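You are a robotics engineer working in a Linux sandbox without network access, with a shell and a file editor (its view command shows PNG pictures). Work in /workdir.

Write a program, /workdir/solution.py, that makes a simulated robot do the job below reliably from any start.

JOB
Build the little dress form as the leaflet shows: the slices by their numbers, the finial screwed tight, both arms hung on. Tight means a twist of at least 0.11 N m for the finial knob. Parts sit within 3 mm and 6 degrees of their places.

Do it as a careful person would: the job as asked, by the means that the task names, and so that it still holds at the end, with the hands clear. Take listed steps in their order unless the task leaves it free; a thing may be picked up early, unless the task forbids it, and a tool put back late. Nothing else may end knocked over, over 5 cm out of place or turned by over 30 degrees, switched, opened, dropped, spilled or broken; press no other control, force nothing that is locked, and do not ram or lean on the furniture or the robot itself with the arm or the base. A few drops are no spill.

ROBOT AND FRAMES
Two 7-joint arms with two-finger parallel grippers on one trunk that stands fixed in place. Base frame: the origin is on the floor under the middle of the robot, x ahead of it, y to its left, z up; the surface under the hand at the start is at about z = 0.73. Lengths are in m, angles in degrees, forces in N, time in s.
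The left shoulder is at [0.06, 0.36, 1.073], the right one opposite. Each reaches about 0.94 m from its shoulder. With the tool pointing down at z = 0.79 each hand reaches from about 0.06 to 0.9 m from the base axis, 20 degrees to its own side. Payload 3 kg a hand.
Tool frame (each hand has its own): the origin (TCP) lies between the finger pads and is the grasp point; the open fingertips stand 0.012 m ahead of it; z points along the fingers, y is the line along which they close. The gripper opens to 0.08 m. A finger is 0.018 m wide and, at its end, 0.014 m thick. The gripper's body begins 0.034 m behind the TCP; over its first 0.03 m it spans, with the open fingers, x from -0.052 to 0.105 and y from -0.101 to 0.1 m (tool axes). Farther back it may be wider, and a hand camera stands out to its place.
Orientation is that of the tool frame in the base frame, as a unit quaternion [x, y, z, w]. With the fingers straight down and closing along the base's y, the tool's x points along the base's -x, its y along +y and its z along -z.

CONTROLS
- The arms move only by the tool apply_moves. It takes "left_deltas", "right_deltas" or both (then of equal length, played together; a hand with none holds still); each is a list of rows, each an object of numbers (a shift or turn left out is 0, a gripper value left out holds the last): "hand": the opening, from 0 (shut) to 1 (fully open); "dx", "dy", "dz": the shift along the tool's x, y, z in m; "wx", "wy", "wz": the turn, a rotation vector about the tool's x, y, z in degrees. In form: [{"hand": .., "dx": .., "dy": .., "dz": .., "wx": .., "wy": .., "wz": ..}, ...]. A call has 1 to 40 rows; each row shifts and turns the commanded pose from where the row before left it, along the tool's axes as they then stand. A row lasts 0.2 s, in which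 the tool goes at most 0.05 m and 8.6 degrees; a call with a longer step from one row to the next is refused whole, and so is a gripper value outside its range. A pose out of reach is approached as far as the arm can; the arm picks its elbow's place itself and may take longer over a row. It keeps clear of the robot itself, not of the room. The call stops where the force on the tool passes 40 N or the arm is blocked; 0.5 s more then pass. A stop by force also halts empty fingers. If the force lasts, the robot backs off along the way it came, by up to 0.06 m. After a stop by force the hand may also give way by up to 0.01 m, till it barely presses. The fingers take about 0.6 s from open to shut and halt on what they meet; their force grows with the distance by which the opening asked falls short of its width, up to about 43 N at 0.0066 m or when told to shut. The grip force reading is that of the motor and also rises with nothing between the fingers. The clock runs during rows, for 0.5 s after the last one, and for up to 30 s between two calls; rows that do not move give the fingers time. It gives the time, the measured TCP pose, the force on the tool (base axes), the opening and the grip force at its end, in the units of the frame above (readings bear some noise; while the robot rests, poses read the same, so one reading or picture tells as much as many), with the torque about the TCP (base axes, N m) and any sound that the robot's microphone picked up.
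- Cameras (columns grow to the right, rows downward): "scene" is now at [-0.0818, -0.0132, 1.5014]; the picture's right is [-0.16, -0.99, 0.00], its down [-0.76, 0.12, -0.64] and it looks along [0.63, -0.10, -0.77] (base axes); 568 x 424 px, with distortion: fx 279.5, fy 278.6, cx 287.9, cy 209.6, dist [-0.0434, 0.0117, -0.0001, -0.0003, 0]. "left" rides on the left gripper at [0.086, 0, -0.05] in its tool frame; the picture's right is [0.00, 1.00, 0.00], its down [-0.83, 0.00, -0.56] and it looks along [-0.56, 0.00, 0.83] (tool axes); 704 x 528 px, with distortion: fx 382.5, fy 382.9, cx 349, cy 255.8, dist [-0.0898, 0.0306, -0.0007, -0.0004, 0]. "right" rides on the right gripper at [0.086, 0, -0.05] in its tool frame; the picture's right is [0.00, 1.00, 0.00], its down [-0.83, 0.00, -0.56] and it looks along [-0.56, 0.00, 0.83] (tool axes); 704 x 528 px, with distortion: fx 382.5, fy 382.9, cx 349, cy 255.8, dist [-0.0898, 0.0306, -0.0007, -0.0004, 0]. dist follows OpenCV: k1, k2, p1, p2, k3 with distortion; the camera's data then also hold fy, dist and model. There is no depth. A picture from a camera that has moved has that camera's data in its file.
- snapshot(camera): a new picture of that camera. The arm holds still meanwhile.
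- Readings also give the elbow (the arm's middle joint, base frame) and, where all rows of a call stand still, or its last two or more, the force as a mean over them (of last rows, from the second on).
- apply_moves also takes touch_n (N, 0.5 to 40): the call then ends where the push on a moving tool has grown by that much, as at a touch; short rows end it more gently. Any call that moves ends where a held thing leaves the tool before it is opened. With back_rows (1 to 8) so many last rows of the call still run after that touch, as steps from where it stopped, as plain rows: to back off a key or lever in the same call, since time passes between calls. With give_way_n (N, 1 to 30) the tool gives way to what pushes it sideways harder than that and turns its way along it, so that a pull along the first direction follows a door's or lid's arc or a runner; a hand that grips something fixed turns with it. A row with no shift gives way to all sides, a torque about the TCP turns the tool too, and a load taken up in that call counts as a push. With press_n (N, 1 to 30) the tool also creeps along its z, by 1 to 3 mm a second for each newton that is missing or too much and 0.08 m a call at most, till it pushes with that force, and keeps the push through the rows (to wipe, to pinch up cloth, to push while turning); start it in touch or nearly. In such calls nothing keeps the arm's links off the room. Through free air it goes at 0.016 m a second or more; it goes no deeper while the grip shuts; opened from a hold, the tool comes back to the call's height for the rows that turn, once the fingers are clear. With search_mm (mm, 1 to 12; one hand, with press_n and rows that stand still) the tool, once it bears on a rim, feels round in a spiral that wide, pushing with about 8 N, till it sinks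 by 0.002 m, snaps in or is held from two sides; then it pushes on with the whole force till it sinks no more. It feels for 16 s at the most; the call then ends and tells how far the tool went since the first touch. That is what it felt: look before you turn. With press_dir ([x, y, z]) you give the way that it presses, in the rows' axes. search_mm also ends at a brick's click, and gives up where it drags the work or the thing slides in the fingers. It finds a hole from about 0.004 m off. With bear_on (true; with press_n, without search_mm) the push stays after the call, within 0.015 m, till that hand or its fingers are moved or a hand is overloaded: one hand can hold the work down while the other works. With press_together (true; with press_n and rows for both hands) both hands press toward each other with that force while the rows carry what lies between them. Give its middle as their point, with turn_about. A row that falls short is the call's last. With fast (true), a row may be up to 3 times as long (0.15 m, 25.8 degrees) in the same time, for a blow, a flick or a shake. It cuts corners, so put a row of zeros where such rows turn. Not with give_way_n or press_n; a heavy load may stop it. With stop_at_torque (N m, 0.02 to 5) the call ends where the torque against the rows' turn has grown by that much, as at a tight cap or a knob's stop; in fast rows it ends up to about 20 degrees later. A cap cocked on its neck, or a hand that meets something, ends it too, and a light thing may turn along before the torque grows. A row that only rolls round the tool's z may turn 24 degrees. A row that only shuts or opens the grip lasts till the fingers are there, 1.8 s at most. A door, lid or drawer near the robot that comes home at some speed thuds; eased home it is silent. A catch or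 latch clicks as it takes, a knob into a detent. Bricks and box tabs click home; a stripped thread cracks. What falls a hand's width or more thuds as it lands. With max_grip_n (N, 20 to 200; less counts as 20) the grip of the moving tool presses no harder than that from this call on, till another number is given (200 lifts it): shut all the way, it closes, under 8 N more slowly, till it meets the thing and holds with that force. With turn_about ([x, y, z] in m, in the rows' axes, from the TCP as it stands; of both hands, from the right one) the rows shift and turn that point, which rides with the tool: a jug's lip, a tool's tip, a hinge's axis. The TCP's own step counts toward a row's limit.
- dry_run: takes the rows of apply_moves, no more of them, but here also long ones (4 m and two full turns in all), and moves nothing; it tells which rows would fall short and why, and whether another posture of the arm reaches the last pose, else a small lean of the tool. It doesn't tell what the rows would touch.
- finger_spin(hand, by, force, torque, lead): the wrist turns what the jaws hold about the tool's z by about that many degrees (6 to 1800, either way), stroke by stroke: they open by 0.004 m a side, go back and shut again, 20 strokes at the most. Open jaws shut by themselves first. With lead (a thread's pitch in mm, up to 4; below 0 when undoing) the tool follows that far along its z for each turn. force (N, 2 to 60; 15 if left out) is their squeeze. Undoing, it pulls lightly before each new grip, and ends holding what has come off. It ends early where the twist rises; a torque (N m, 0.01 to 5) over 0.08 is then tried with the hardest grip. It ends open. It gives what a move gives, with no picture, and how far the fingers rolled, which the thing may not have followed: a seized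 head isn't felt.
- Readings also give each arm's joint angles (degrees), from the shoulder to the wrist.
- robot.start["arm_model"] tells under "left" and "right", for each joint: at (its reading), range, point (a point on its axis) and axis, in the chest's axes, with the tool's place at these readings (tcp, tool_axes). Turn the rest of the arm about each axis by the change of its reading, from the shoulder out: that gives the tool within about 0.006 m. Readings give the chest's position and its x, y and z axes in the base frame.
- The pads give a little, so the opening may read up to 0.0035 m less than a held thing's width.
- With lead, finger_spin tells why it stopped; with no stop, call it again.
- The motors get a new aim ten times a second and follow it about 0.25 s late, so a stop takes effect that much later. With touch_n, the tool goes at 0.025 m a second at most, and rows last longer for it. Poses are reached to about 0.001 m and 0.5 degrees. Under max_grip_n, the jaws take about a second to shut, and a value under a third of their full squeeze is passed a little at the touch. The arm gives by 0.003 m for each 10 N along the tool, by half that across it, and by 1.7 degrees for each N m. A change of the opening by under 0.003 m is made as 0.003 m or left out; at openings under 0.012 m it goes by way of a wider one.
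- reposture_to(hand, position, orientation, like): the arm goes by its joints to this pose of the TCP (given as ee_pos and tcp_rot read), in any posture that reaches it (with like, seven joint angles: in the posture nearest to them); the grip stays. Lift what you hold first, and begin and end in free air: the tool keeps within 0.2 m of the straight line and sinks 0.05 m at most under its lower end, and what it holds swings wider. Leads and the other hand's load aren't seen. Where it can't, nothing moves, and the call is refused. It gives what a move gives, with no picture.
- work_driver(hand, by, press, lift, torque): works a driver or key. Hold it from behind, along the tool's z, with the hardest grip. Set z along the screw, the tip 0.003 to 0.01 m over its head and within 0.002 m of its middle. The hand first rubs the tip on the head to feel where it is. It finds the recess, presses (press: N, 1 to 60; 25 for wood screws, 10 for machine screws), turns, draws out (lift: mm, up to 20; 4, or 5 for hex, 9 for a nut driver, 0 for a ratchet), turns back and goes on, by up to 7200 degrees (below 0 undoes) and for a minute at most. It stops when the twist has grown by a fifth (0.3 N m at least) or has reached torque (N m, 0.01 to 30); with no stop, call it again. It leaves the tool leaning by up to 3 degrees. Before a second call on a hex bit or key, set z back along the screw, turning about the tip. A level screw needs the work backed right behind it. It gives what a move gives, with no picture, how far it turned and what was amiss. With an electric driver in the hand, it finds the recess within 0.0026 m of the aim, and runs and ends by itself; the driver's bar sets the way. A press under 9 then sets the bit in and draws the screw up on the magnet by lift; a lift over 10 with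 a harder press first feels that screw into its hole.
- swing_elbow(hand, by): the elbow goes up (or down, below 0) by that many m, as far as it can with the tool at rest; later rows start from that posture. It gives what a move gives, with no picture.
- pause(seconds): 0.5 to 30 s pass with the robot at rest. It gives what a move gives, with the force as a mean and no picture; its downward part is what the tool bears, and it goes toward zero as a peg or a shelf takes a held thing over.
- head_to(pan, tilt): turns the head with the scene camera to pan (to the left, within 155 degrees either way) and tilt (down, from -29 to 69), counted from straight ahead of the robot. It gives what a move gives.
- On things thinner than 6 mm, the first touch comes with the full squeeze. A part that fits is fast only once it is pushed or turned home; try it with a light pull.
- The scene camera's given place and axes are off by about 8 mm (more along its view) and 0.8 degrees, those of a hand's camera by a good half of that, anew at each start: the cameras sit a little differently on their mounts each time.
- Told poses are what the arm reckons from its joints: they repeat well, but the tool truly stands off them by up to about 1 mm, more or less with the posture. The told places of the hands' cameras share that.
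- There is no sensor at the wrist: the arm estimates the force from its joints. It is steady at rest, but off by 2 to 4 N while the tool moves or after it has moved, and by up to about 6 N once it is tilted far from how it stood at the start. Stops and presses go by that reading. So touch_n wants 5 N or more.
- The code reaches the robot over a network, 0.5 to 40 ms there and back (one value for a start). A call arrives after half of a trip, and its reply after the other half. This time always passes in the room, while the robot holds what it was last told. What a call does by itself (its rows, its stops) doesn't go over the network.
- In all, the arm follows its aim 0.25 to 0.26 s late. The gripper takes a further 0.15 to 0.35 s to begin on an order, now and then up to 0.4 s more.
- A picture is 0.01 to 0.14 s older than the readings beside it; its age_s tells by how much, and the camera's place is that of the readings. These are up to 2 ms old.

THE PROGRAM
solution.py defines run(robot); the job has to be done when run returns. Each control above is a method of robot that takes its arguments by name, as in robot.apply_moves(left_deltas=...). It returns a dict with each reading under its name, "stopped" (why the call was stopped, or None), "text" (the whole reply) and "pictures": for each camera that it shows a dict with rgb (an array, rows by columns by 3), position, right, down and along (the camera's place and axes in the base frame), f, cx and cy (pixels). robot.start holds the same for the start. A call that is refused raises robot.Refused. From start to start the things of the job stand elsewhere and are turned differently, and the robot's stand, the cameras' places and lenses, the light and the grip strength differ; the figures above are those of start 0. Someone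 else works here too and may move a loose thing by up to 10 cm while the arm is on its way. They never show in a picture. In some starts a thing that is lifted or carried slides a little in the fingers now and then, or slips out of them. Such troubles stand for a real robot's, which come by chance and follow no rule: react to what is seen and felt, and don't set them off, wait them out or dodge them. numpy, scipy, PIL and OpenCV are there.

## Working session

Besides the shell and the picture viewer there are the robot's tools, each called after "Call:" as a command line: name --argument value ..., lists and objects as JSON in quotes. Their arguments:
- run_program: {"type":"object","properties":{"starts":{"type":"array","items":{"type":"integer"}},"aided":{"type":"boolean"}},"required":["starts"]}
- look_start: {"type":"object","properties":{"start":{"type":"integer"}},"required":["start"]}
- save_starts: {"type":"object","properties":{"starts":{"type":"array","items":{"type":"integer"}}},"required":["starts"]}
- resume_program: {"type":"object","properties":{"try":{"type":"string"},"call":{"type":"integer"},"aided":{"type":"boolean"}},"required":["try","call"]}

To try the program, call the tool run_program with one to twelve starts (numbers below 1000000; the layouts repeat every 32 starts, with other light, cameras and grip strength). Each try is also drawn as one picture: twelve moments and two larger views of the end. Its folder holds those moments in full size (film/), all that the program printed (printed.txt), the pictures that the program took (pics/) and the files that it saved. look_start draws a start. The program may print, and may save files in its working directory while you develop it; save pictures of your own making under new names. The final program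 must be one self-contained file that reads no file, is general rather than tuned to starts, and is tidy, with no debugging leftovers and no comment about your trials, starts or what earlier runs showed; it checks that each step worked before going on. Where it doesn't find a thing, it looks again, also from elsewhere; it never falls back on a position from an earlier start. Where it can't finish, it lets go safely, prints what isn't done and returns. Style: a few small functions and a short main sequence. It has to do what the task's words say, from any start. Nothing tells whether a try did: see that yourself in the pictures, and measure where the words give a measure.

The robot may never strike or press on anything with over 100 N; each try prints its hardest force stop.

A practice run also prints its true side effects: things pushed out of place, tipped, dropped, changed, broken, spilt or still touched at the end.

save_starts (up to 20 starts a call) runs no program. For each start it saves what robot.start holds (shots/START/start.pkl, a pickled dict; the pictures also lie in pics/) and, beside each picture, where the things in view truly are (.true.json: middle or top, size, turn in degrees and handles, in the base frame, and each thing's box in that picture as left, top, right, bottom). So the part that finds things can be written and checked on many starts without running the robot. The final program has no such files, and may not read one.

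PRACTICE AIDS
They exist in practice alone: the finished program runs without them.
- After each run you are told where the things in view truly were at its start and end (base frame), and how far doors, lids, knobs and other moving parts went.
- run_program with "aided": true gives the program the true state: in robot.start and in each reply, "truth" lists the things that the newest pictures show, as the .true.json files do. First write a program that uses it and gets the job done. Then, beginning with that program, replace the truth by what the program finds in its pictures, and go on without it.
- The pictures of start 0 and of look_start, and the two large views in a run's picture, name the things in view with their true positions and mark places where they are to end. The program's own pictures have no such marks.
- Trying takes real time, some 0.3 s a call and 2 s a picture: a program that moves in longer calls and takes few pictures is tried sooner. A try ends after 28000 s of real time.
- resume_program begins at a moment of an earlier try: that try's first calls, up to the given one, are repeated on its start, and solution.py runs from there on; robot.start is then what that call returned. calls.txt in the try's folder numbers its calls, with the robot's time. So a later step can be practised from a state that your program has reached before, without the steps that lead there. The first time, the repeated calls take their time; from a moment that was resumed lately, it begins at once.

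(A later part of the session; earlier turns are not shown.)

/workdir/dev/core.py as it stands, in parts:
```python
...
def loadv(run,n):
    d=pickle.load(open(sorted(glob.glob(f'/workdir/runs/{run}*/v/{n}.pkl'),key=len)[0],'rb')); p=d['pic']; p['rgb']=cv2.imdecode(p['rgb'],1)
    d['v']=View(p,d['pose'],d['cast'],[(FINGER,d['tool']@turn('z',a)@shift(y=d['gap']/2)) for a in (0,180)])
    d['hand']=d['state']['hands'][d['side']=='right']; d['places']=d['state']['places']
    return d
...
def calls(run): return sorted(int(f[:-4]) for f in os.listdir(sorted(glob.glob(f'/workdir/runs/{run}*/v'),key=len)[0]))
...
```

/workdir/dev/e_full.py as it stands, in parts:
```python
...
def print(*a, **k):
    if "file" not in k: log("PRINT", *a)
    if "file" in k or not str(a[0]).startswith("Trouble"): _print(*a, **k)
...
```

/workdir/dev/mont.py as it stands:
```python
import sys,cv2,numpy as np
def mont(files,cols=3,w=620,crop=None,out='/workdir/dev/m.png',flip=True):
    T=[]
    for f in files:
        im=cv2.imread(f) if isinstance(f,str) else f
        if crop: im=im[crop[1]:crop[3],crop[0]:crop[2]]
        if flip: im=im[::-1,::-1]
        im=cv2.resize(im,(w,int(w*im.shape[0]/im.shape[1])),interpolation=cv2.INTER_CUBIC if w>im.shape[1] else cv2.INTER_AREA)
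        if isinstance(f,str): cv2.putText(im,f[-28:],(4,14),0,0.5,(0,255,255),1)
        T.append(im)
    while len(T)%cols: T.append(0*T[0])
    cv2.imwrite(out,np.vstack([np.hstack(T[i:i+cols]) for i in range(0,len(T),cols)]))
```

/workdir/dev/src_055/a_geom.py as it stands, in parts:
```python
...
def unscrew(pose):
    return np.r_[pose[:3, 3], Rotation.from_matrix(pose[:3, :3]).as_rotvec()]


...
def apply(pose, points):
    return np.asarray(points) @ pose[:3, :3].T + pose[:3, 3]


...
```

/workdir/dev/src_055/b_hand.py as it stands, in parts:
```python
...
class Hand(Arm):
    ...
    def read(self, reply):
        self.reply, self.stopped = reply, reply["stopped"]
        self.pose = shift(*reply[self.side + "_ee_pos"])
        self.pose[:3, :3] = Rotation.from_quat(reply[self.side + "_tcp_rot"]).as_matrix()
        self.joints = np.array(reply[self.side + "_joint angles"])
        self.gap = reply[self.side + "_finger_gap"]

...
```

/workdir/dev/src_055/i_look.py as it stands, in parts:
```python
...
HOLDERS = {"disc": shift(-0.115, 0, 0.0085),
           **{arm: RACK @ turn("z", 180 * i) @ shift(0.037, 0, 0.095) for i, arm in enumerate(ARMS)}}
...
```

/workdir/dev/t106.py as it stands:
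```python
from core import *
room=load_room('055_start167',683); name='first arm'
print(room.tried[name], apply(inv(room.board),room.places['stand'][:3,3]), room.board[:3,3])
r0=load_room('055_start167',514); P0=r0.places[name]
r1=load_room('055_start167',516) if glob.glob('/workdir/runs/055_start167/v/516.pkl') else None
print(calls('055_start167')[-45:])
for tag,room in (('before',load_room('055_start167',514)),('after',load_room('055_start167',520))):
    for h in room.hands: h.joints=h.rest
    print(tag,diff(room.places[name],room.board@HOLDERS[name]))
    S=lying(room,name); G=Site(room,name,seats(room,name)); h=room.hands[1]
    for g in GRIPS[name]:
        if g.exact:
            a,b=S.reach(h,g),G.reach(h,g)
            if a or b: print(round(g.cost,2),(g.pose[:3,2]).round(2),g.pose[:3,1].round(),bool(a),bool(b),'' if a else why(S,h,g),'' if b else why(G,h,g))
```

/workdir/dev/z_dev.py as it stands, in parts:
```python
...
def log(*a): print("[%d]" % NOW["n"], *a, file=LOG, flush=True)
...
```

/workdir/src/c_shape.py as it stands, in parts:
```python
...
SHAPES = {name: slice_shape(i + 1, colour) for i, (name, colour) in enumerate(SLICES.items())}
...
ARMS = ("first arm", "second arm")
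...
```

```bash
cd /workdir/dev; timeout 500 python3 t106.py 2>&1 | cut -c1-250 | tail -70
```

```text
0.05 [ 0.05 -0.   -1.  ] [-0. -1.  0.] True False  z[-0.   -0.05 -1.  ] floor 50.0 {'shoulder': array([45.3, 15.9,  7.5]), 'neck': array([50. , 28.2,  5.7]), 'finial': array([39.5,  8.8, -7.7])} IK True arm 36
0.1 [ 0.1  -0.   -0.99] [-0. -1.  0.] True False  z[-0.01 -0.1  -0.99] floor 50.0 {'shoulder': array([45.3, 15.9,  7.7]), 'neck': array([50. , 25.1,  2.7]), 'finial': array([ 35.7,   5.5, -10.6])} IK True arm 32
0.15 [ 0.16 -0.   -0.99] [-0. -1.  0.] True False  z[-0.01 -0.16 -0.99] floor 50.0 {'shoulder': array([45.4, 15.9,  7.8]), 'neck': array([49.4, 22. , -0.4]), 'finial': array([ 32. ,   2.5, -13.6])} IK True arm 28
0.2 [ 0.21 -0.   -0.98] [-0. -1.  0.] True False  z[-0.02 -0.21 -0.98] floor 50.0 {'disc': array([50. , 25.1,  5.8]), 'shoulder': array([45.6, 15.9,  7.9]), 'neck': array([45.7, 18.9, -3.2]), 'finial': array([ 28.2,  -0.3, -16.4])} IK True arm 25
0.25 [ 0.26 -0.   -0.97] [-0. -1.  0.] True False  z[-0.02 -0.26 -0.97] floor 50.0 {'disc': array([47.9, 23. ,  2.4]), 'neck': array([41.9, 15.8, -5.9]), 'finial': array([ 24.5,  -2.9, -18.7])} IK True arm 21
0.3 [ 0.31 -0.   -0.95] [-0. -1.  0.] True False  z[-0.03 -0.31 -0.95] floor 50.0 {'disc': array([44.3, 20.8, -1. ]), 'neck': array([38.2, 12.9, -8.5]), 'finial': array([ 20.8,  -5.4, -21.8])} IK True arm 18
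0.35 [ 0.36 -0.   -0.93] [-0. -1.  0.] True False  z[-0.03 -0.36 -0.93] floor 50.0 {'disc': array([40.7, 17.9, -3.8]), 'neck': array([ 34.4,  10.2, -10.9]), 'finial': array([ 17.2,  -7.8, -24.6])} IK True arm 14
0.4 [ 0.41 -0.   -0.91] [-0. -1.  0.] True False  z[-0.04 -0.41 -0.91] floor 50.0 {'disc': array([37. , 14.4, -6.5]), 'neck': array([ 30.7,   7.5, -13.1]), 'finial': array([ 13.7, -10.2, -26.1])} IK True arm 10
0.45 [ 0.45 -0.   -0.89] [-0. -1.  0.] True False  z[-0.04 -0.45 -0.89] floor 50.0 {'disc': array([33.3, 10.7, -9.1]), 'neck': array([ 27. ,   4.9, -15.2]), 'finial': array([ 10.4, -12.5, -26.1])} IK True arm 7
0.5 [ 0.5  -0.   -0.87] [-0. -1.  0.] True False  z[-0.04 -0.5  -0.87] floor 50.0 {'disc': array([ 29.6,   7. , -11.7]), 'shoulder': array([47.5, 17.1,  6.8]), 'neck': array([ 23.4,   2.4, -17.1]), 'finial': array([  7.2, -14.8, -26. ])} IK True arm 
0.55 [ 0.54 -0.   -0.84] [-0. -1.  0.] True False  z[-0.05 -0.54 -0.84] floor 50.0 {'disc': array([ 25.8,   3.3, -14.1]), 'shoulder': array([46.7, 17.5,  4.1]), 'neck': array([ 19.9,   0. , -18.9]), 'finial': array([  4.5, -16.9, -26. ])} IK True arm
0.6 [ 0.59 -0.   -0.81] [-0. -1.  0.] True False  z[-0.05 -0.59 -0.81] floor 50.0 {'disc': array([ 22.1,  -0.4, -16.8]), 'shoulder': array([43. , 17.9,  1.5]), 'neck': array([ 16.6,  -2.2, -20.4]), 'finial': array([  1.8, -18.8, -26. ])} IK True arm 
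0.65 [ 0.63 -0.   -0.78] [-0. -1.  0.] True False  z[-0.06 -0.63 -0.78] floor 50.0 {'disc': array([ 18.3,  -3.4, -19.4]), 'shoulder': array([39.2, 17.4, -1. ]), 'neck': array([ 13.6,  -4.4, -21.8]), 'finial': array([ -0.7, -20.5, -26.3])} IK True arm
after [ 0.19  0.86  0.58 -3.79  0.08 -0.18]
0.2 [ 0.21  0.   -0.98] [0. 1. 0.] True False  z[-0.02 -0.21 -0.98] floor 50.0 {'disc': array([27.2, 10.4, -1.6]), 'shoulder': array([45.9, 15.4,  7.5]), 'neck': array([20.6, 10. , -1.2]), 'finial': array([  1.5,   1.2, -11.4])} IK True arm 25
0.15 [ 0.16  0.   -0.99] [0. 1. 0.] True False  z[-0.01 -0.16 -0.99] floor 50.0 {'disc': array([32.5, 14.2, -3.5]), 'shoulder': array([45.7, 15.4,  7.5]), 'neck': array([25.1, 11. , -1.4]), 'finial': array([  5.8,   0.3, -11.4])} IK True arm 28
0.1 [ 0.1   0.   -0.99] [0. 1. 0.] True False  z[-0.01 -0.1  -0.99] floor 50.0 {'disc': array([37.8, 18. , -4.4]), 'shoulder': array([45.6, 15.5,  7.4]), 'neck': array([29.6, 12.7,  0. ]), 'finial': array([ 10.2,  -0.8, -11.1])} IK True arm 32
0.05 [ 0.05  0.   -1.  ] [0. 1. 0.] True False  z[-0.   -0.05 -1.  ] floor 50.0 {'disc': array([43. , 21.9, -0.6]), 'shoulder': array([45.6, 15.6,  7.3]), 'neck': array([34.1, 14.9,  3.7]), 'finial': array([ 14.6,  -0.3, -11. ])} IK True arm 36
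0.0 [ 0.  0. -1.] [0. 1. 0.] True False  z[-0. -0. -1.] floor 50.0 {'disc': array([48.2, 25.7,  3.2]), 'shoulder': array([45.6, 15.8,  7. ]), 'neck': array([38.6, 17.5,  4.3]), 'finial': array([19. ,  0.7, -9. ])} IK True arm 40
0.05 [-0.05  0.   -1.  ] [0. 1. 0.] True False  z[ 0.    0.05 -1.  ] floor 50.0 {'disc': array([50. , 29.2,  6.7]), 'shoulder': array([45.6, 16. ,  6.7]), 'neck': array([42.9, 20.3,  2.7]), 'finial': array([23.5,  2.3, -6.2])} IK True arm 44
0.1 [-0.1   0.   -0.99] [0. 1. 0.] True False  z[ 0.01  0.1  -0.99] floor 50.0 {'shoulder': array([45.7, 16.3,  6.3]), 'neck': array([47.3, 23.3,  2.3]), 'finial': array([27.9,  4.8, -8.2])} IK True arm 48
0.15 [-0.16  0.   -0.99] [0. 1. 0.] True False  z[ 0.01  0.16 -0.99] floor 50.0 {'shoulder': array([45.9, 16.6,  6. ]), 'neck': array([50. , 26.4,  4.1]), 'finial': array([32.3,  7.1, -8.5])} IK True arm 52
0.2 [-0.21  0.   -0.98] [0. 1. 0.] True False  z[ 0.02  0.21 -0.98] floor 50.0 {'shoulder': array([46.1, 17. ,  5.6]), 'neck': array([50. , 29.6,  7.1]), 'finial': array([36.7, 10. , -8.5])} IK True arm 56
0.25 [-0.26  0.   -0.97] [0. 1. 0.] True False  z[ 0.02  0.26 -0.97] floor 50.0 {'shoulder': array([46.4, 17.5,  5.3]), 'finial': array([41.1, 13.2, -7.1])} IK True arm 59
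0.3 [-0.31  0.   -0.95] [0. 1. 0.] True False  z[ 0.03  0.31 -0.95] floor 50.0 {'shoulder': array([46.7, 17.9,  5. ]), 'finial': array([45.4, 16.4, -5.1])} IK True arm 63
0.35 [-0.36  0.   -0.93] [0. 1. 0.] True False  z[ 0.03  0.36 -0.93] floor 50.0 {'shoulder': array([47. , 18. ,  4.7]), 'finial': array([49.7, 19.8, -1.2])} IK True arm 67
0.4 [-0.41  0.   -0.91] [0. 1. 0.] True True  
0.45 [-0.45  0.   -0.89] [0. 1. 0.] True True  
0.5 [-0.5   0.   -0.87] [0. 1. 0.] False True z[ 0.   -0.56 -0.83] floor 50.0 {'first arm': array([31.1,  9.3,  7.3])} IK True arm -23 
0.55 [-0.54  0.   -0.84] [0. 1. 0.] False True z[ 0.01 -0.6  -0.8 ] floor 50.0 {'first arm': array([30.8,  9.4,  7.3])} IK True arm -27 
0.6 [-0.59  0.   -0.81] [0. 1. 0.] False True z[ 0.01 -0.64 -0.77] floor 50.0 {'first arm': array([30.4,  9.5,  7.3])} IK True arm -37 
0.65 [-0.63  0.   -0.78] [0. 1. 0.] False True z[ 0.01 -0.68 -0.73] floor 50.0 {'first arm': array([30. ,  9.4,  7.3])} IK True arm -47 
0.7 [-0.67  0.   -0.74] [0. 1. 0.] False True z[ 0.01 -0.72 -0.7 ] floor 50.0 {'first arm': array([29.6,  9.3,  7.3])} IK True arm -57 
0.75 [-0.71  0.   -0.71] [0. 1. 0.] False True z[ 0.01 -0.75 -0.66] floor 50.0 {'first arm': array([29.3,  9.3,  7.3])} IK True arm -61 
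0.8 [-0.74  0.   -0.67] [0. 1. 0.] False True z[ 0.01 -0.79 -0.62] floor 50.0 {'first arm': array([29. ,  9.4,  7.3])} IK True arm -69 
0.85 [-0.78  0.   -0.63] [0. 1. 0.] False True z[ 0.01 -0.82 -0.58] floor 50.0 {'first arm': array([28.8,  9.5,  7.3])} IK True arm -66 
0.9 [-0.81  0.   -0.59] [0. 1. 0.] False True z[ 0.01 -0.85 -0.53] floor 50.0 {'first arm': array([28.7,  9.7,  7.3])} IK True arm -68 
0.9 [-0.81  0.   -0.59] [-0. -1.  0.] False True z[ 0.01 -0.85 -0.53] floor 23.2 {'first arm': array([28.5,  9.7,  7.1])} IK True arm -64 
0.85 [-0.78  0.   -0.63] [-0. -1.  0.] False True z[ 0.01 -0.82 -0.58] floor 27.7 {'first arm': array([28.6,  9.7,  7.1])} IK True arm -71 
0.8 [-0.74  0.   -0.67] [-0. -1.  0.] False True z[ 0.01 -0.79 -0.62] floor 32.4 {'first arm': array([28.9,  9.6,  7.1])} IK True arm -66 
0.75 [-0.71  0.   -0.71] [-0. -1.  0.] False True z[ 0.01 -0.75 -0.66] floor 37.2 {'first arm': array([29.1,  9.4,  7.1])} IK True arm -68 
0.7 [-0.67  0.   -0.74] [-0. -1.  0.] False True z[ 0.01 -0.72 -0.7 ] floor 42.3 {'first arm': array([29.4,  9.3,  7.1])} IK True arm -68 
0.65 [-0.63  0.   -0.78] [-0. -1.  0.] False True z[ 0.01 -0.68 -0.73] floor 47.5 {'first arm': array([29.8,  9.2,  7.1])} IK True arm -68 
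0.6 [-0.59  0.   -0.81] [-0. -1.  0.] False True z[ 0.01 -0.64 -0.77] floor 50.0 {'first arm': array([30.2,  9.3,  7.1])} IK True arm -67 
0.55 [-0.54  0.   -0.84] [-0. -1.  0.] False True z[ 0.01 -0.6  -0.8 ] floor 50.0 {'first arm': array([30.6,  9.2,  7.1])} IK True arm -66 
0.5 [-0.5   0.   -0.87] [-0. -1.  0.] False True z[ 0.   -0.56 -0.83] floor 50.0 {'first arm': array([31. ,  9.3,  7.1])} IK True arm -69 
0.45 [-0.45  0.   -0.89] [-0. -1.  0.] False True z[ 0.   -0.51 -0.86] floor 50.0 {'first arm': array([31.2,  9.4,  7.1])} IK True arm -62 
0.4 [-0.41  0.   -0.91] [-0. -1.  0.] False True z[ 0.   -0.47 -0.88] floor 50.0 {'first arm': array([31.3,  9.5,  7.1])} IK True arm -53 
0.35 [-0.36  0.   -0.93] [-0. -1.  0.] False True z[ 0.   -0.42 -0.91] floor 50.0 {'first arm': array([31.2,  9.7,  7.1])} IK True arm -43 
0.3 [-0.31  0.   -0.95] [-0. -1.  0.] False True z[ 0.   -0.37 -0.93] floor 50.0 {'first arm': array([31.1,  9.9,  7.1])} IK True arm -30 
0.25 [-0.26  0.   -0.97] [-0. -1.  0.] False True z[ 0.   -0.32 -0.95] floor 50.0 {'first arm': array([30.9, 10. ,  7.1])} IK True arm -21 
0.2 [-0.21  0.   -0.98] [-0. -1.  0.] False True z[ 0.   -0.27 -0.96] floor 50.0 {'first arm': array([30.6, 10. ,  7.1])} IK True arm -11 
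0.15 [-0.16  0.   -0.99] [-0. -1.  0.] True True  
0.1 [-0.1   0.   -0.99] [-0. -1.  0.] True False  z[ 0.01  0.1  -0.99] floor 50.0 {'shoulder': array([45.4, 16.4,  6.4]), 'finial': array([50. , 19. ,  0.3])} IK True arm 48
0.05 [-0.05  0.   -1.  ] [-0. -1.  0.] True False  z[ 0.    0.05 -1.  ] floor 50.0 {'shoulder': array([45.3, 16.2,  6.9]), 'finial': array([47. , 15.5, -2.4])} IK True arm 44
0.0 [-0.  0. -1.] [-0. -1.  0.] True False  z[ 0.  0. -1.] floor 50.0 {'shoulder': array([45.3, 16. ,  7.3]), 'finial': array([43.2, 12.1, -5. ])} IK True arm 40
0.05 [ 0.05 -0.   -1.  ] [-0. -1.  0.] True False  z[-0.   -0.05 -1.  ] floor 50.0 {'shoulder': array([45.3, 15.9,  7.5]), 'neck': array([50. , 28.2,  5.7]), 'finial': array([39.5,  8.8, -7.7])} IK True arm 36
0.1 [ 0.1  -0.   -0.99] [-0. -1.  0.] True False  z[-0.01 -0.1  -0.99] floor 50.0 {'shoulder': array([45.3, 15.9,  7.7]), 'neck': array([50. , 25.1,  2.7]), 'finial': array([ 35.7,   5.5, -10.6])} IK True arm 32
0.15 [ 0.16 -0.   -0.99] [-0. -1.  0.] True False  z[-0.01 -0.16 -0.99] floor 50.0 {'shoulder': array([45.4, 15.9,  7.8]), 'neck': array([49.4, 22. , -0.4]), 'finial': array([ 32. ,   2.5, -13.6])} IK True arm 28
0.2 [ 0.21 -0.   -0.98] [-0. -1.  0.] True False  z[-0.02 -0.21 -0.98] floor 50.0 {'disc': array([50. , 25.1,  5.8]), 'shoulder': array([45.6, 15.9,  7.9]), 'neck': array([45.7, 18.9, -3.2]), 'finial': array([ 28.2,  -0.3, -16.4])} IK True arm 25
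0.25 [ 0.26 -0.   -0.97] [-0. -1.  0.] True False  z[-0.02 -0.26 -0.97] floor 50.0 {'disc': array([47.9, 23. ,  2.4]), 'neck': array([41.9, 15.8, -5.9]), 'finial': array([ 24.5,  -2.9, -18.7])} IK True arm 21
0.3 [ 0.31 -0.   -0.95] [-0. -1.  0.] True False  z[-0.03 -0.31 -0.95] floor 50.0 {'disc': array([44.3, 20.8, -1. ]), 'neck': array([38.2, 12.9, -8.5]), 'finial': array([ 20.8,  -5.4, -21.8])} IK True arm 18
0.35 [ 0.36 -0.   -0.93] [-0. -1.  0.] True False  z[-0.03 -0.36 -0.93] floor 50.0 {'disc': array([40.7, 17.9, -3.8]), 'neck': array([ 34.4,  10.2, -10.9]), 'finial': array([ 17.2,  -7.8, -24.6])} IK True arm 14
0.4 [ 0.41 -0.   -0.91] [-0. -1.  0.] True False  z[-0.04 -0.41 -0.91] floor 50.0 {'disc': array([37. , 14.4, -6.5]), 'neck': array([ 30.7,   7.5, -13.1]), 'finial': array([ 13.7, -10.2, -26.1])} IK True arm 10
0.45 [ 0.45 -0.   -0.89] [-0. -1.  0.] True False  z[-0.04 -0.45 -0.89] floor 50.0 {'disc': array([33.3, 10.7, -9.1]), 'neck': array([ 27. ,   4.9, -15.2]), 'finial': array([ 10.4, -12.5, -26.1])} IK True arm 7
0.5 [ 0.5  -0.   -0.87] [-0. -1.  0.] True False  z[-0.04 -0.5  -0.87] floor 50.0 {'disc': array([ 29.6,   7. , -11.7]), 'shoulder': array([47.5, 17.1,  6.8]), 'neck': array([ 23.4,   2.4, -17.1]), 'finial': array([  7.2, -14.8, -26. ])} IK True arm 
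0.55 [ 0.54 -0.   -0.84] [-0. -1.  0.] True False  z[-0.05 -0.54 -0.84] floor 50.0 {'disc': array([ 25.8,   3.3, -14.1]), 'shoulder': array([46.7, 17.5,  4.1]), 'neck': array([ 19.9,   0. , -18.9]), 'finial': array([  4.5, -16.9, -26. ])} IK True arm
0.6 [ 0.59 -0.   -0.81] [-0. -1.  0.] True False  z[-0.05 -0.59 -0.81] floor 50.0 {'disc': array([ 22.1,  -0.4, -16.8]), 'shoulder': array([43. , 17.9,  1.5]), 'neck': array([ 16.6,  -2.2, -20.4]), 'finial': array([  1.8, -18.8, -26. ])} IK True arm 
0.65 [ 0.63 -0.   -0.78] [-0. -1.  0.] True False  z[-0.06 -0.63 -0.78] floor 50.0 {'disc': array([ 18.3,  -3.4, -19.4]), 'shoulder': array([39.2, 17.4, -1. ]), 'neck': array([ 13.6,  -4.4, -21.8]), 'finial': array([ -0.7, -20.5, -26.3])} IK True arm
0.7 [ 0.67 -0.   -0.74] [-0. -1.  0.] True False  z[-0.06 -0.67 -0.74] floor 50.0 {'disc': array([ 14.6,  -6. , -21.9]), 'shoulder': array([35.6, 13.9, -3.4]), 'neck': array([ 11.1,  -6.3, -23. ]), 'finial': array([ -3.6, -22.1, -29. ])} IK True arm 
```

```bash
cd /workdir/dev; cat > t112.py <<'EOF'
from core import *
import re
for run in sorted(glob.glob('/workdir/runs/05[235]_*')):
    r=os.path.basename(run); L=open(run+'/log.txt').read().split('\n'); out=[]
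    C=calls(r)
    for name in ARMS:
        t=[l for l in L if 'TAKE '+name in l]
        if not t: continue
        n=int(re.match(r'\[(\d+)',t[0]).group(1)); c=[x for x in C if x>n]
        a=loadv(r,c[0]); b=loadv(r,c[1]); H=a['state']['board']@HOLDERS[name]
        tt=[x for x in a['truth'] if x['name'].startswith('form arm')]
        tt=min(tt,key=lambda x:norm(np.array(x['centre'])-apply(H,SHAPES[name].middle))) if tt else None
        out.append('%s | %s tilt %s  %s'%(np.degrees(unscrew(inv(H)@a['places'][name])[3:]).round(1),np.degrees(unscrew(inv(H)@b['places'][name])[3:]).round(1),tt and tt['tilt'],t[0].split(name)[1]))
    print(r[-3:],*out,sep='  ')
EOF
python3 t112.py
```

```text
112  [ 0.4  1.6 -0.4] | [ 0.2  3.6 -0. ] tilt 3   right w22 tilt -22 cost 1.02  [0.5 1.5 0.2] | [0.1 3.7 0.3] tilt 3   right w22 tilt -22 cost 0.84
113  [0.3 1.6 0. ] | [ 0.2  3.5 -0. ] tilt 3   right w22 tilt -22 cost 1.04  [0.6 1.5 0.7] | [0.1 3.6 0.5] tilt 3   right w22 tilt -21 cost 0.84
114  [0.2 2.  0.4] | [ 0.2  3.6 -0. ] tilt 3   right w22 tilt -22 cost 1.06  [0.4 1.5 0.6] | [0.1 3.7 0.1] tilt 3   right w22 tilt -11 cost 0.44
115  [0.3 1.6 0.1] | [0.1 3.9 0.1] tilt 3   right w22 tilt -12 cost 0.60  [ 0.5  1.6 -0.3] | [0.2 3.7 0.3] tilt 3   right w22 tilt -22 cost 0.84
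116  [ 0.3  1.7 -0.4] | [0.2 3.8 0.1] tilt 3   right w22 tilt -12 cost 0.64  [0.4 1.4 0.4] | [-0.1  3.7  0.3] tilt 3   right w22 tilt -21 cost 0.85
117  [0.1 1.9 0.3] | [ 0.1  3.7 -0.2] tilt 3   right w22 tilt -12 cost 0.72  [0.7 1.3 0.8] | [ 0.2  3.7 -0.3] tilt 3   right w22 tilt -21 cost 0.84
118  [0.3 1.7 0. ] | [ 0.2  3.6 -0.1] tilt 3   right w22 tilt -22 cost 0.93  [0.7 1.6 0.2] | [0.1 3.5 0. ] tilt 3   right w22 tilt -22 cost 0.82
119  [0.3 1.6 0. ] | [-0.1  3.8 -0.2] tilt 3   right w22 tilt -22 cost 1.19  [0.4 1.8 0.7] | [0.  3.5 0.4] tilt 3   right w22 tilt -12 cost 0.45
120
121  [0.  1.9 0.3] | [0.1 4.  0. ] tilt 3   right w22 tilt -12 cost 0.67  [0.5 1.5 0.4] | [0.1 3.4 0.4] tilt 3   right w22 tilt -22 cost 0.84
122  [ 0.4  1.5 -0.5] | [0.1 2.6 0. ] tilt 3   left w22 tilt -41 cost 1.64  [0.6 1.6 0.3] | [ 0.1  3.6 -0.3] tilt 3   right w22 tilt -22 cost 0.86
123  [ 0.3  1.8 -0.1] | [ 0.1  3.8 -0. ] tilt 3   right w22 tilt -22 cost 1.11  [0.6 1.6 0. ] | [ 0.1  3.6 -0.1] tilt 3   right w22 tilt -12 cost 0.47
124
125  [ 0.4  1.5 -0.4] | [ 0.2  3.6 -0.1] tilt 3   right w22 tilt -11 cost 0.68  [0.5 1.6 0. ] | [ 0.2  4.1 -0.1] tilt 3   right w22 tilt -12 cost 0.47
126  [0.2 1.9 0. ] | [0.3 3.7 0.1] tilt 3   right w22 tilt -22 cost 1.04  [0.6 1.5 0.4] | [0.1 3.4 0.4] tilt 3   right w22 tilt -21 cost 0.84
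127  [ 0.2  1.8 -0.2] | [ 0.2  3.8 -0. ] tilt 3   right w22 tilt -22 cost 1.03  [ 0.8  1.7 -0.1] | [ 0.1  3.7 -0.1] tilt 3   right w22 tilt -22 cost 0.84
128  [ 0.2  1.9 -0.8] | [ 0.1  3.7 -0. ] tilt 3   right w22 tilt -22 cost 0.99  [0.8 1.8 0.3] | [ 0.2  3.8 -0.3] tilt 3   right w22 tilt -22 cost 0.84
129  [ 0.3  1.9 -0.5] | [ 0.2  3.7 -0. ] tilt 3   right w22 tilt -22 cost 1.14  [0.7 1.8 0.8] | [ 0.   3.8 -0. ] tilt 3   right w22 tilt -22 cost 0.86
130  [ 0.2  1.7 -0.3] | [ 0.1  3.6 -0.3] tilt 3   right w22 tilt -22 cost 1.17
131  [ 0.3  1.7 -0.2] | [0.1 3.2 0.2] tilt 3   left w22 tilt -42 cost 1.65  [0.6 1.7 0.6] | [-0.   3.7 -0.5] tilt 3   right w22 tilt -22 cost 0.86
132  [ 0.1  2.  -0.2] | [0.2 3.6 0.1] tilt 3   right w22 tilt -22 cost 0.93  [0.7 1.4 0.4] | [0.1 3.5 0.4] tilt 3   right w22 tilt -21 cost 0.82
133  [0.3 1.7 0.2] | [ 0.2  3.6 -0.1] tilt 3   right w22 tilt -12 cost 0.69  [0.3 1.6 0.8] | [0.2 3.6 0.4] tilt 3   right w22 tilt -22 cost 0.85
144  [ 0.1  2.  -0.3] | [0.3 3.8 0.1] tilt 3   right w22 tilt -22 cost 1.04  [0.6 1.6 0.9] | [-0.1  4.1  0.1] tilt 3   right w22 tilt -22 cost 0.84
152  [ 0.3  1.6 -0.1] | [ 0.1  3.8 -0.1] tilt 3   right w22 tilt -12 cost 0.51  [0.6 1.7 0.4] | [ 0.1  3.7 -0.1] tilt 3   right w22 tilt -22 cost 0.82
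160  [ 0.2  1.8 -0.5] | [ 0.1  3.7 -0.2] tilt 3   right w22 tilt -22 cost 0.98  [0.7 1.8 0.5] | [ 0.2  3.5 -0.1] tilt 3   right w22 tilt -22 cost 0.84
161  [ 0.3  1.7 -0.1] | [0.2 3.5 0. ] tilt 3   right w22 tilt -22 cost 1.13  [0.7 1.7 0.5] | [0.3 3.5 0.2] tilt 3   right w22 tilt -22 cost 0.86
162  [ 0.1  1.8 -0. ] | [-0.1  3.5 -0.2] tilt 3   right w22 tilt -22 cost 1.17  [0.7 1.6 1.1] | [0.2 3.5 0.1] tilt 3   right w22 tilt -22 cost 0.85
163  [0.2 1.8 0.2] | [ 0.2  3.2 -0.1] tilt 3   left w22 tilt -42 cost 1.64  [0.6 1.7 0.9] | [0.2 3.8 0. ] tilt 3   right w22 tilt -22 cost 0.86
164  [0.1 2.  0.2] | [ 0.2  3.7 -0. ] tilt 3   right w22 tilt -22 cost 0.93  [ 0.8  1.1 -0. ] | [ 0.2  3.7 -0. ] tilt 3   right w22 tilt -11 cost 0.43
165  [0.3 1.7 0.2] | [ 0.1  3.6 -0.2] tilt 3   right w22 tilt -22 cost 1.12  [0.6 1.4 0.2] | [ 0.2  3.5 -0.2] tilt 3   right w22 tilt -21 cost 0.85
166
167  [ 0.3  1.8 -0.3] | [ 0.1  3.8 -0.2] tilt 3   right w22 tilt -12 cost 0.67
168  [ 0.2  2.1 -0.2] | [ 0.4  3.8 -0. ] tilt 3   right w22 tilt -22 cost 1.05  [0.8 1.8 0.5] | [-0.   3.8  0.1] tilt 3   right w22 tilt -12 cost 0.45
169  [ 0.1  1.9 -0.1] | [ 0.1  3.6 -0. ] tilt 3   right w22 tilt -22 cost 1.07  [ 0.8  1.8 -0.1] | [0.2 3.5 0.2] tilt 3   right w22 tilt -22 cost 0.83
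170  [0.2 1.9 0.2] | [0.1 3.8 0.1] tilt 3   right w22 tilt -22 cost 1.14  [ 0.7  1.5 -1. ] | [ 0.1  3.7 -0. ] tilt 3   right w22 tilt -21 cost 0.84
171  [0.1 1.9 0. ] | [ 0.2  3.6 -0.1] tilt 3   left w22 tilt -22 cost 0.80  [0.5 1.4 0.6] | [0.1 3.5 0.5] tilt 3   right w22 tilt -21 cost 0.94
```

```bash
cd /workdir/runs; for r in 055_*; do grep -B1 "SEATED .* arm" $r/log.txt | grep -v "^--" | cut -c1-170; done | head -60; grep -h "SEATED" 05[235]_*/log.txt | awk '{print $3,$4,$5}' | sort | uniq -c
```

```text
[550]   refit first arm 0.50 s 1.000 [-2.2  -0.03 -0.27 -2.11  2.51  1.96] T [ 0.7 -0.6 -0.5] yaw 0.6 tilt 3.3/3
[550] SEATED first arm True
[606]   refit second arm 0.68 s 1.000 [ 1.27  0.03  0.    0.28 -0.71 -0.44] T [-0.2 -1.  -0.4] yaw -0.7 tilt 0.8/1
[606] SEATED second arm True
[539]   refit first arm 0.66 s 1.000 [-0.61  0.39 -0.7   0.07  1.15  1.85] T [0.5 0.6 0. ] yaw -1.2 tilt 1.2/1
[539] SEATED first arm True
[603]   refit second arm 0.58 s 1.000 [ 0.57  0.86 -0.41  0.76 -1.51  0.39] T [-0.  0. -0.] yaw 0.5 tilt 1.7/2
[603] SEATED second arm True
[559]   refit first arm 0.68 s 1.000 [ 0.84  1.24 -0.71  1.67  0.16 -1.12] T [ 1.3 -0.  -1.2] yaw 0.6 tilt 1.7/2
[559] SEATED first arm True
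[613]   refit second arm 0.67 s 1.000 [ 2.    0.52 -0.26 -2.16 -1.44 -0.88] T [ 0.8 -0.1 -0.8] yaw 0.6 tilt 2.6/3
[613] SEATED second arm True
[611]   refit first arm 0.56 s 1.000 [-0.03 -1.15 -0.45 -1.16  2.53  0.32] T [ 0.5 -1.2 -0.6] yaw -0.8 tilt 2.8/3
[611] SEATED first arm True
[656]   refit second arm 0.69 s 1.000 [-0.8   1.99 -0.16  1.57 -1.86  0.31] T [-0.4  0.7 -0.3] yaw -0.1 tilt 2.4/2
[656] SEATED second arm True
[686]   refit first arm 0.64 s 1.000 [ 1.67  1.58 -0.72  2.57  0.72  0.68] T [ 0.4  1.1 -1.5] yaw -0.6 tilt 2.7/3
[686] SEATED first arm True
[737]   refit second arm 0.67 s 1.000 [ 1.48 -1.   -0.05 -2.58 -1.81  0.17] T [-0.6  0.3 -1. ] yaw 0.6 tilt 3.2/3
[737] SEATED second arm True
[561]   refit first arm 0.75 s 1.000 [ 0.84  1.42 -0.42  1.66  0.97  0.87] T [ 1.1  0.9 -1.2] yaw -0.8 tilt 1.9/2
[561] SEATED first arm True
[621]   refit second arm 0.70 s 1.000 [ 0.54 -1.59 -0.64 -2.78 -1.3   0.52] T [ 0.9  0.2 -0.9] yaw -0.3 tilt 3.1/3
[621] SEATED second arm True
[615]   refit first arm 0.77 s 1.000 [ 1.92  0.69  0.02 -0.1  -1.92  0.23] T [-0.4  0.4 -1.9] yaw 0.8 tilt 1.9/2
[615] SEATED first arm True
[678]   refit second arm 0.75 s 1.000 [-2.71  0.55 -1.36  0.85  3.37  1.16] T [-0.3  0.5 -2.1] yaw 0.7 tilt 3.5/3
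[678] SEATED second arm True
[572]   refit first arm 0.72 s 1.000 [ 0.82  2.52 -0.61  2.71  1.21  1.73] T [ 0.   0.1 -0.1] yaw -0.4 tilt 3.0/3
[572] SEATED first arm True
[624]   refit second arm 0.73 s 1.000 [ 0.54 -0.7  -0.31 -2.35 -1.4  -0.27] T [ 0.7  0.2 -0.2] yaw 0.2 tilt 2.7/3
[624] SEATED second arm True
[608]   refit first arm 0.72 s 1.000 [-0.91 -0.36 -0.42 -1.44 -0.94 -0.71] T [ 0.2  0.2 -0.6] yaw -0.2 tilt 1.7/2
[608] SEATED first arm True
[660]   refit second arm 0.71 s 1.000 [-0.31  1.6  -0.6   2.52  1.09 -0.03] T [ 0.9  0.2 -0.5] yaw 0.1 tilt 2.7/3
[660] SEATED second arm True
[554]   refit first arm 0.77 s 1.000 [-0.82  0.46 -0.62 -0.61  0.84 -1.42] T [-0.2 -0.5 -0.8] yaw 0.6 tilt 1.0/1
[554] SEATED first arm True
[610]   refit second arm 0.70 s 1.000 [ 0.07 -0.13  0.06  0.76 -1.1  -0.82] T [-0.9  0.2 -0.1] yaw 1.2 tilt 1.3/1
[610] SEATED second arm True
     36 belly True 
      1 bust False 
     36 bust True 
     35 disc True 
      2 finial False 
     66 finial True 
     31 first arm True
     36 hem True 
     36 hip True 
     36 midriff True 
      1 neck False 
     35 neck True 
     36 rib True 
     31 second arm True
      1 shoulder False 
     35 shoulder True 
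     36 waist True 
```

```bash
cd /workdir/dev; cat fin.py; python3 fin.py 055 2>&1 | cut -c1-200 | head -80
```

```text
from core import *
def final(run):
    T={}
    for n in calls(run)[::-1][:12]:
        d=pickle.load(open(glob.glob(f'/workdir/runs/{run}/v/{n}.pkl')[0],'rb'))
        for t in d['truth']: T.setdefault(t['name'],t)
    T=list(T.values()); s=tr(T,'stand')[0]; S=shift(*s['centre'][:2],BOARD_Z)@turn('z',s['yaw']); o=[]
    for n in list(SLICES)+['neck','finial']:
        t=tr(T,n)
        if not t: continue
        e=apply(inv(S@SEATS[n]),t[0]['centre'])-SHAPES[n].middle
        o.append('%s %.1f'%(n[:3],norm(e[:2])*1e3)+('/%+.1f'%wrap(t[0]['yaw']-s['yaw']) if n in SLICES else ''))
    print(run,' '.join(o))
for p in sys.argv[1:]:
    for d in sorted(glob.glob('/workdir/runs/'+p+'*')):
        try: final(os.path.basename(d))
        except Exception as e: print(d,repr(e))
055_start160 hem 0.2/+1.0 hip 0.2/-1.0 bel 0.4/-2.0 wai 0.7/-1.0 mid 1.2/-1.0 rib 1.1/+0.0 bus 1.1/+0.0 sho 1.5/-1.0 nec 2.2 fin 2.2
055_start161 hem 0.7/+0.0 hip 0.7/-1.0 bel 0.4/-3.0 wai 0.4/-3.0 mid 0.8/-3.0 rib 0.5/-2.0 bus 0.5/+0.0 sho 1.0/+0.0 nec 1.0 fin 1.0
055_start162 hem 0.5/+0.0 hip 0.5/-2.0 bel 1.0/-3.0 wai 1.4/-4.0 mid 1.4/-4.0 rib 0.9/-2.0 bus 0.9/-1.0 sho 0.6/-2.0 nec 0.0 fin 0.0
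055_start163 hem 0.3/-2.0 hip 1.2/-3.0 bel 0.6/-5.0 wai 0.6/-4.0 mid 0.5/-3.0 rib 0.4/-2.0 bus 0.8/-1.0 sho 0.5/-1.0 nec 1.0 fin 1.4
055_start164 hem 0.9/+1.0 hip 0.9/+0.0 bel 1.8/-1.0 wai 1.8/-1.0 mid 1.8/-1.0 rib 1.4/+1.0 bus 1.4/+1.0 sho 1.8/+1.0 nec 1.4 fin 1.4
055_start165 hem 0.9/+0.0 hip 0.9/-2.0 bel 0.4/-3.0 wai 0.4/-4.0 mid 0.3/-4.0 rib 0.5/-3.0 bus 0.5/-2.0 sho 0.6/-1.0 nec 0.0 fin 0.0
055_start166 hem 0.5/+1.0 hip 1.0/+2.0 bel 0.9/+2.0 wai 1.4/+2.0 mid 1.6/+2.0 rib 1.7/+2.0 bus 2.3/+2.0 sho 2.1/+2.0 nec 1.0 fin 257.5
055_start167 hem 0.5/+0.0 hip 0.5/-2.0 bel 0.1/-3.0 wai 0.9/-2.0 mid 0.6/-1.0 rib 0.5/-1.0 bus 0.5/+1.0 sho 0.5/+1.0 nec 0.0 fin 0.0
055_start168 hem 1.1/+1.0 hip 0.5/-1.0 bel 1.0/-1.0 wai 1.3/-1.0 mid 1.0/+0.0 rib 1.0/-1.0 bus 1.0/-1.0 sho 0.5/-1.0 nec 1.0 fin 1.0
055_start169 hem 0.7/+1.0 hip 0.7/-1.0 bel 0.5/-2.0 wai 0.5/-1.0 mid 0.6/-1.0 rib 0.5/+0.0 bus 0.5/+0.0 sho 0.6/+0.0 nec 0.0 fin 0.0
055_start170 hem 0.8/+1.0 hip 0.8/-1.0 bel 0.5/-2.0 wai 0.9/-1.0 mid 0.5/+0.0 rib 0.8/+1.0 bus 0.8/+1.0 sho 0.8/+1.0 nec 1.0 fin 1.0
055_start171 hem 0.7/+1.0 hip 0.7/+0.0 bel 0.7/-1.0 wai 0.3/+0.0 mid 0.9/+0.0 rib 1.3/+0.0 bus 0.3/+1.0 sho 0.5/+1.0 nec 1.4 fin 1.4
```

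```bash
cd /workdir/runs; for r in 05[235]_*; do echo -n "${r: -3} "; grep -E "SLACK|STEP.*(arm|straight)" $r/log.txt | sed -E 's/^\[[0-9]+\] //; s/SLACK //; s/\(array\(\[([^]]*)\]\), (np.float64\()?([-0-9.]+)\)+/\3/; s/STEP \[.(mounting the )?([a-z]+).*/|\2:/' | tr '\n' ' '; echo; done; cd ../dev; python3 fin.py 053 052 | sed -E 's/ [0-9.]+\// /g; s/nec.*//'
```

```text
112 |first: 14.5 None None None None None None |second: None |straightening: -0.4 None 
113 |first: 14.7 None |second: None |straightening: None 
114 |first: 15.1 None 1.3 None |second: None None |straightening: -1.3 None 
115 |first: 15.6 None |second: None |straightening: None 
116 |first: 14.6 None |second: None |straightening: 2.2 None 
117 |first: 14.3 -1.6 None |second: 1.2 None |straightening: None 
118 |first: 15.4 1.4 1.2 1.3 1.9 1.4 |second: -2.7 -2.4 -2.5 2.1 None |straightening: None 
119 |first: 14.3 None |second: None |straightening: None 
120 
121 |first: 14.7 None None None |second: None |straightening: None 
122 |first: 15.3 None |second: None |straightening: None 
123 |first: 14.9 None |second: 0.2 0.3 None |straightening: None 
124 
125 |first: 14.6 1.3 None |second: None |straightening: 1.3 0.0 None 
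126 |first: 14.6 3.4 3.9 3.8 -3.6 -1.4 |second: -2.7 None |straightening: -2.9 -1.3 None 
127 |first: 14.5 None |second: None |straightening: None 
128 |first: 15.3 -1.2 1.5 1.4 1.2 1.9 |second: 1.3 None |straightening: None 
129 |first: 14.5 None |second: -0.0 None |straightening: 0.3 None 
130 |first: 14.5 None None None None None None 
131 |first: 14.9 None |second: None |straightening: -1.3 -1.2 None 
132 |first: 15.1 None |second: None |straightening: None 
133 |first: 14.1 None |second: None |straightening: None 
144 |first: 15.5 4.4 2.7 None |second: -0.1 None |straightening: 0.1 None 
152 |first: 14.6 2.5 2.9 2.8 1.9 None |second: -2.1 -3.1 None |straightening: None 
160 |first: 15.6 None |second: None |straightening: -2.8 2.3 2.1 None 
161 |first: 14.9 None |second: 0.8 2.1 2.4 2.3 None |straightening: None 
162 |first: 14.3 None |second: None |straightening: 1.2 None 
163 |first: 15.3 None |second: None |straightening: 1.7 1.9 2.0 1.9 None 
164 |first: 14.9 None |second: None |straightening: None 
165 |first: 13.7 -0.7 1.6 2.3 None |second: 2.3 None |straightening: None 
166 
167 |first: 15.1 3.1 2.0 2.9 1.5 None -1.8 -1.9 -2.2 -1.7 None None None 
168 |first: 14.8 None |second: 1.1 1.9 2.0 None |straightening: 1.4 None 
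169 |first: 15.1 None |second: None |straightening: None 
170 |first: 14.3 2.1 None |second: None |straightening: None 
171 |first: 15.0 1.7 1.9 1.8 None |second: -0.9 None |straightening: -1.5 -1.4 None 
053_start124 hem +0.0 hip +0.0 bel +0.0 wai +1.0 mid +2.0 rib +2.0 bus +2.0 sho -88.0 
053_start125 hem +1.0 hip +0.0 bel -1.0 wai -2.0 mid -2.0 rib -1.0 bus -1.0 sho -2.0 
053_start126 hem +1.0 hip +0.0 bel -1.0 wai -1.0 mid -1.0 rib -1.0 bus +0.0 sho +0.0 
053_start127 hem +1.0 hip -1.0 bel -2.0 wai -2.0 mid -2.0 rib -2.0 bus +0.0 sho +0.0 
053_start128 hem +0.0 hip -2.0 bel -2.0 wai -2.0 mid +0.0 rib +0.0 bus +0.0 sho -1.0 
053_start129 hem -1.0 hip -3.0 bel -4.0 wai -3.0 mid -2.0 rib -1.0 bus -1.0 sho +0.0 
053_start130 hem +1.0 hip -1.0 bel -2.0 wai -2.0 mid -2.0 rib -2.0 bus -1.0 sho +0.0 
053_start131 hem +1.0 hip +0.0 bel -2.0 wai -1.0 mid +0.0 rib +1.0 bus +2.0 sho +1.0 
053_start132 hem +2.0 hip +0.0 bel -1.0 wai +0.0 mid +0.0 rib +0.0 bus +0.0 sho +0.0 
053_start133 hem -1.0 hip -2.0 bel -4.0 wai -3.0 mid -2.0 rib +0.0 bus +0.0 sho -1.0 
053_start144 hem +0.0 hip -2.0 bel -3.0 wai -2.0 mid -2.0 rib -1.0 bus -1.0 sho -1.0 
053_start152 hem -1.0 hip -2.0 bel -3.0 wai -4.0 mid -4.0 rib -3.0 bus -2.0 sho -1.0 
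052_start112 hem +0.0 hip -1.0 bel -3.0 wai -2.0 mid -2.0 rib -1.0 bus -1.0 sho -1.0 
052_start113 hem +0.0 hip -1.0 bel -3.0 wai -2.0 mid -2.0 rib +0.0 bus +0.0 sho -1.0 
052_start114 hem +0.0 hip -1.0 bel -2.0 wai +0.0 mid +0.0 rib +1.0 bus +2.0 sho +1.0 
052_start115 hem +0.0 hip -1.0 bel -1.0 wai -2.0 mid -2.0 rib -2.0 bus -1.0 sho +0.0 
052_start116 hem +0.0 hip -2.0 bel -2.0 wai -3.0 mid -3.0 rib -1.0 bus -1.0 sho -1.0 
052_start117 hem -1.0 hip -2.0 bel -4.0 wai -2.0 mid -2.0 rib -2.0 bus -2.0 sho -2.0 
052_start118 hem +1.0 hip +0.0 bel -1.0 wai -1.0 mid +0.0 rib +0.0 bus +1.0 sho +0.0 
052_start119 hem +0.0 hip -2.0 bel -3.0 wai -3.0 mid -3.0 rib -1.0 bus +0.0 sho +0.0 
052_start120 hem -1.0 hip -1.0 bel -1.0 wai -1.0 mid +0.0 rib +1.0 bus +0.0 sho +0.0 
052_start121 hem -1.0 hip -2.0 bel -4.0 wai -3.0 mid -1.0 rib +0.0 bus +0.0 sho +0.0 
052_start122 hem +0.0 hip -2.0 bel -3.0 wai -2.0 mid -2.0 rib -1.0 bus +0.0 sho +0.0 
052_start123 hem +1.0 hip +0.0 bel +0.0 wai +1.0 mid +1.0 rib +1.0 bus +1.0 sho +1.0 
```

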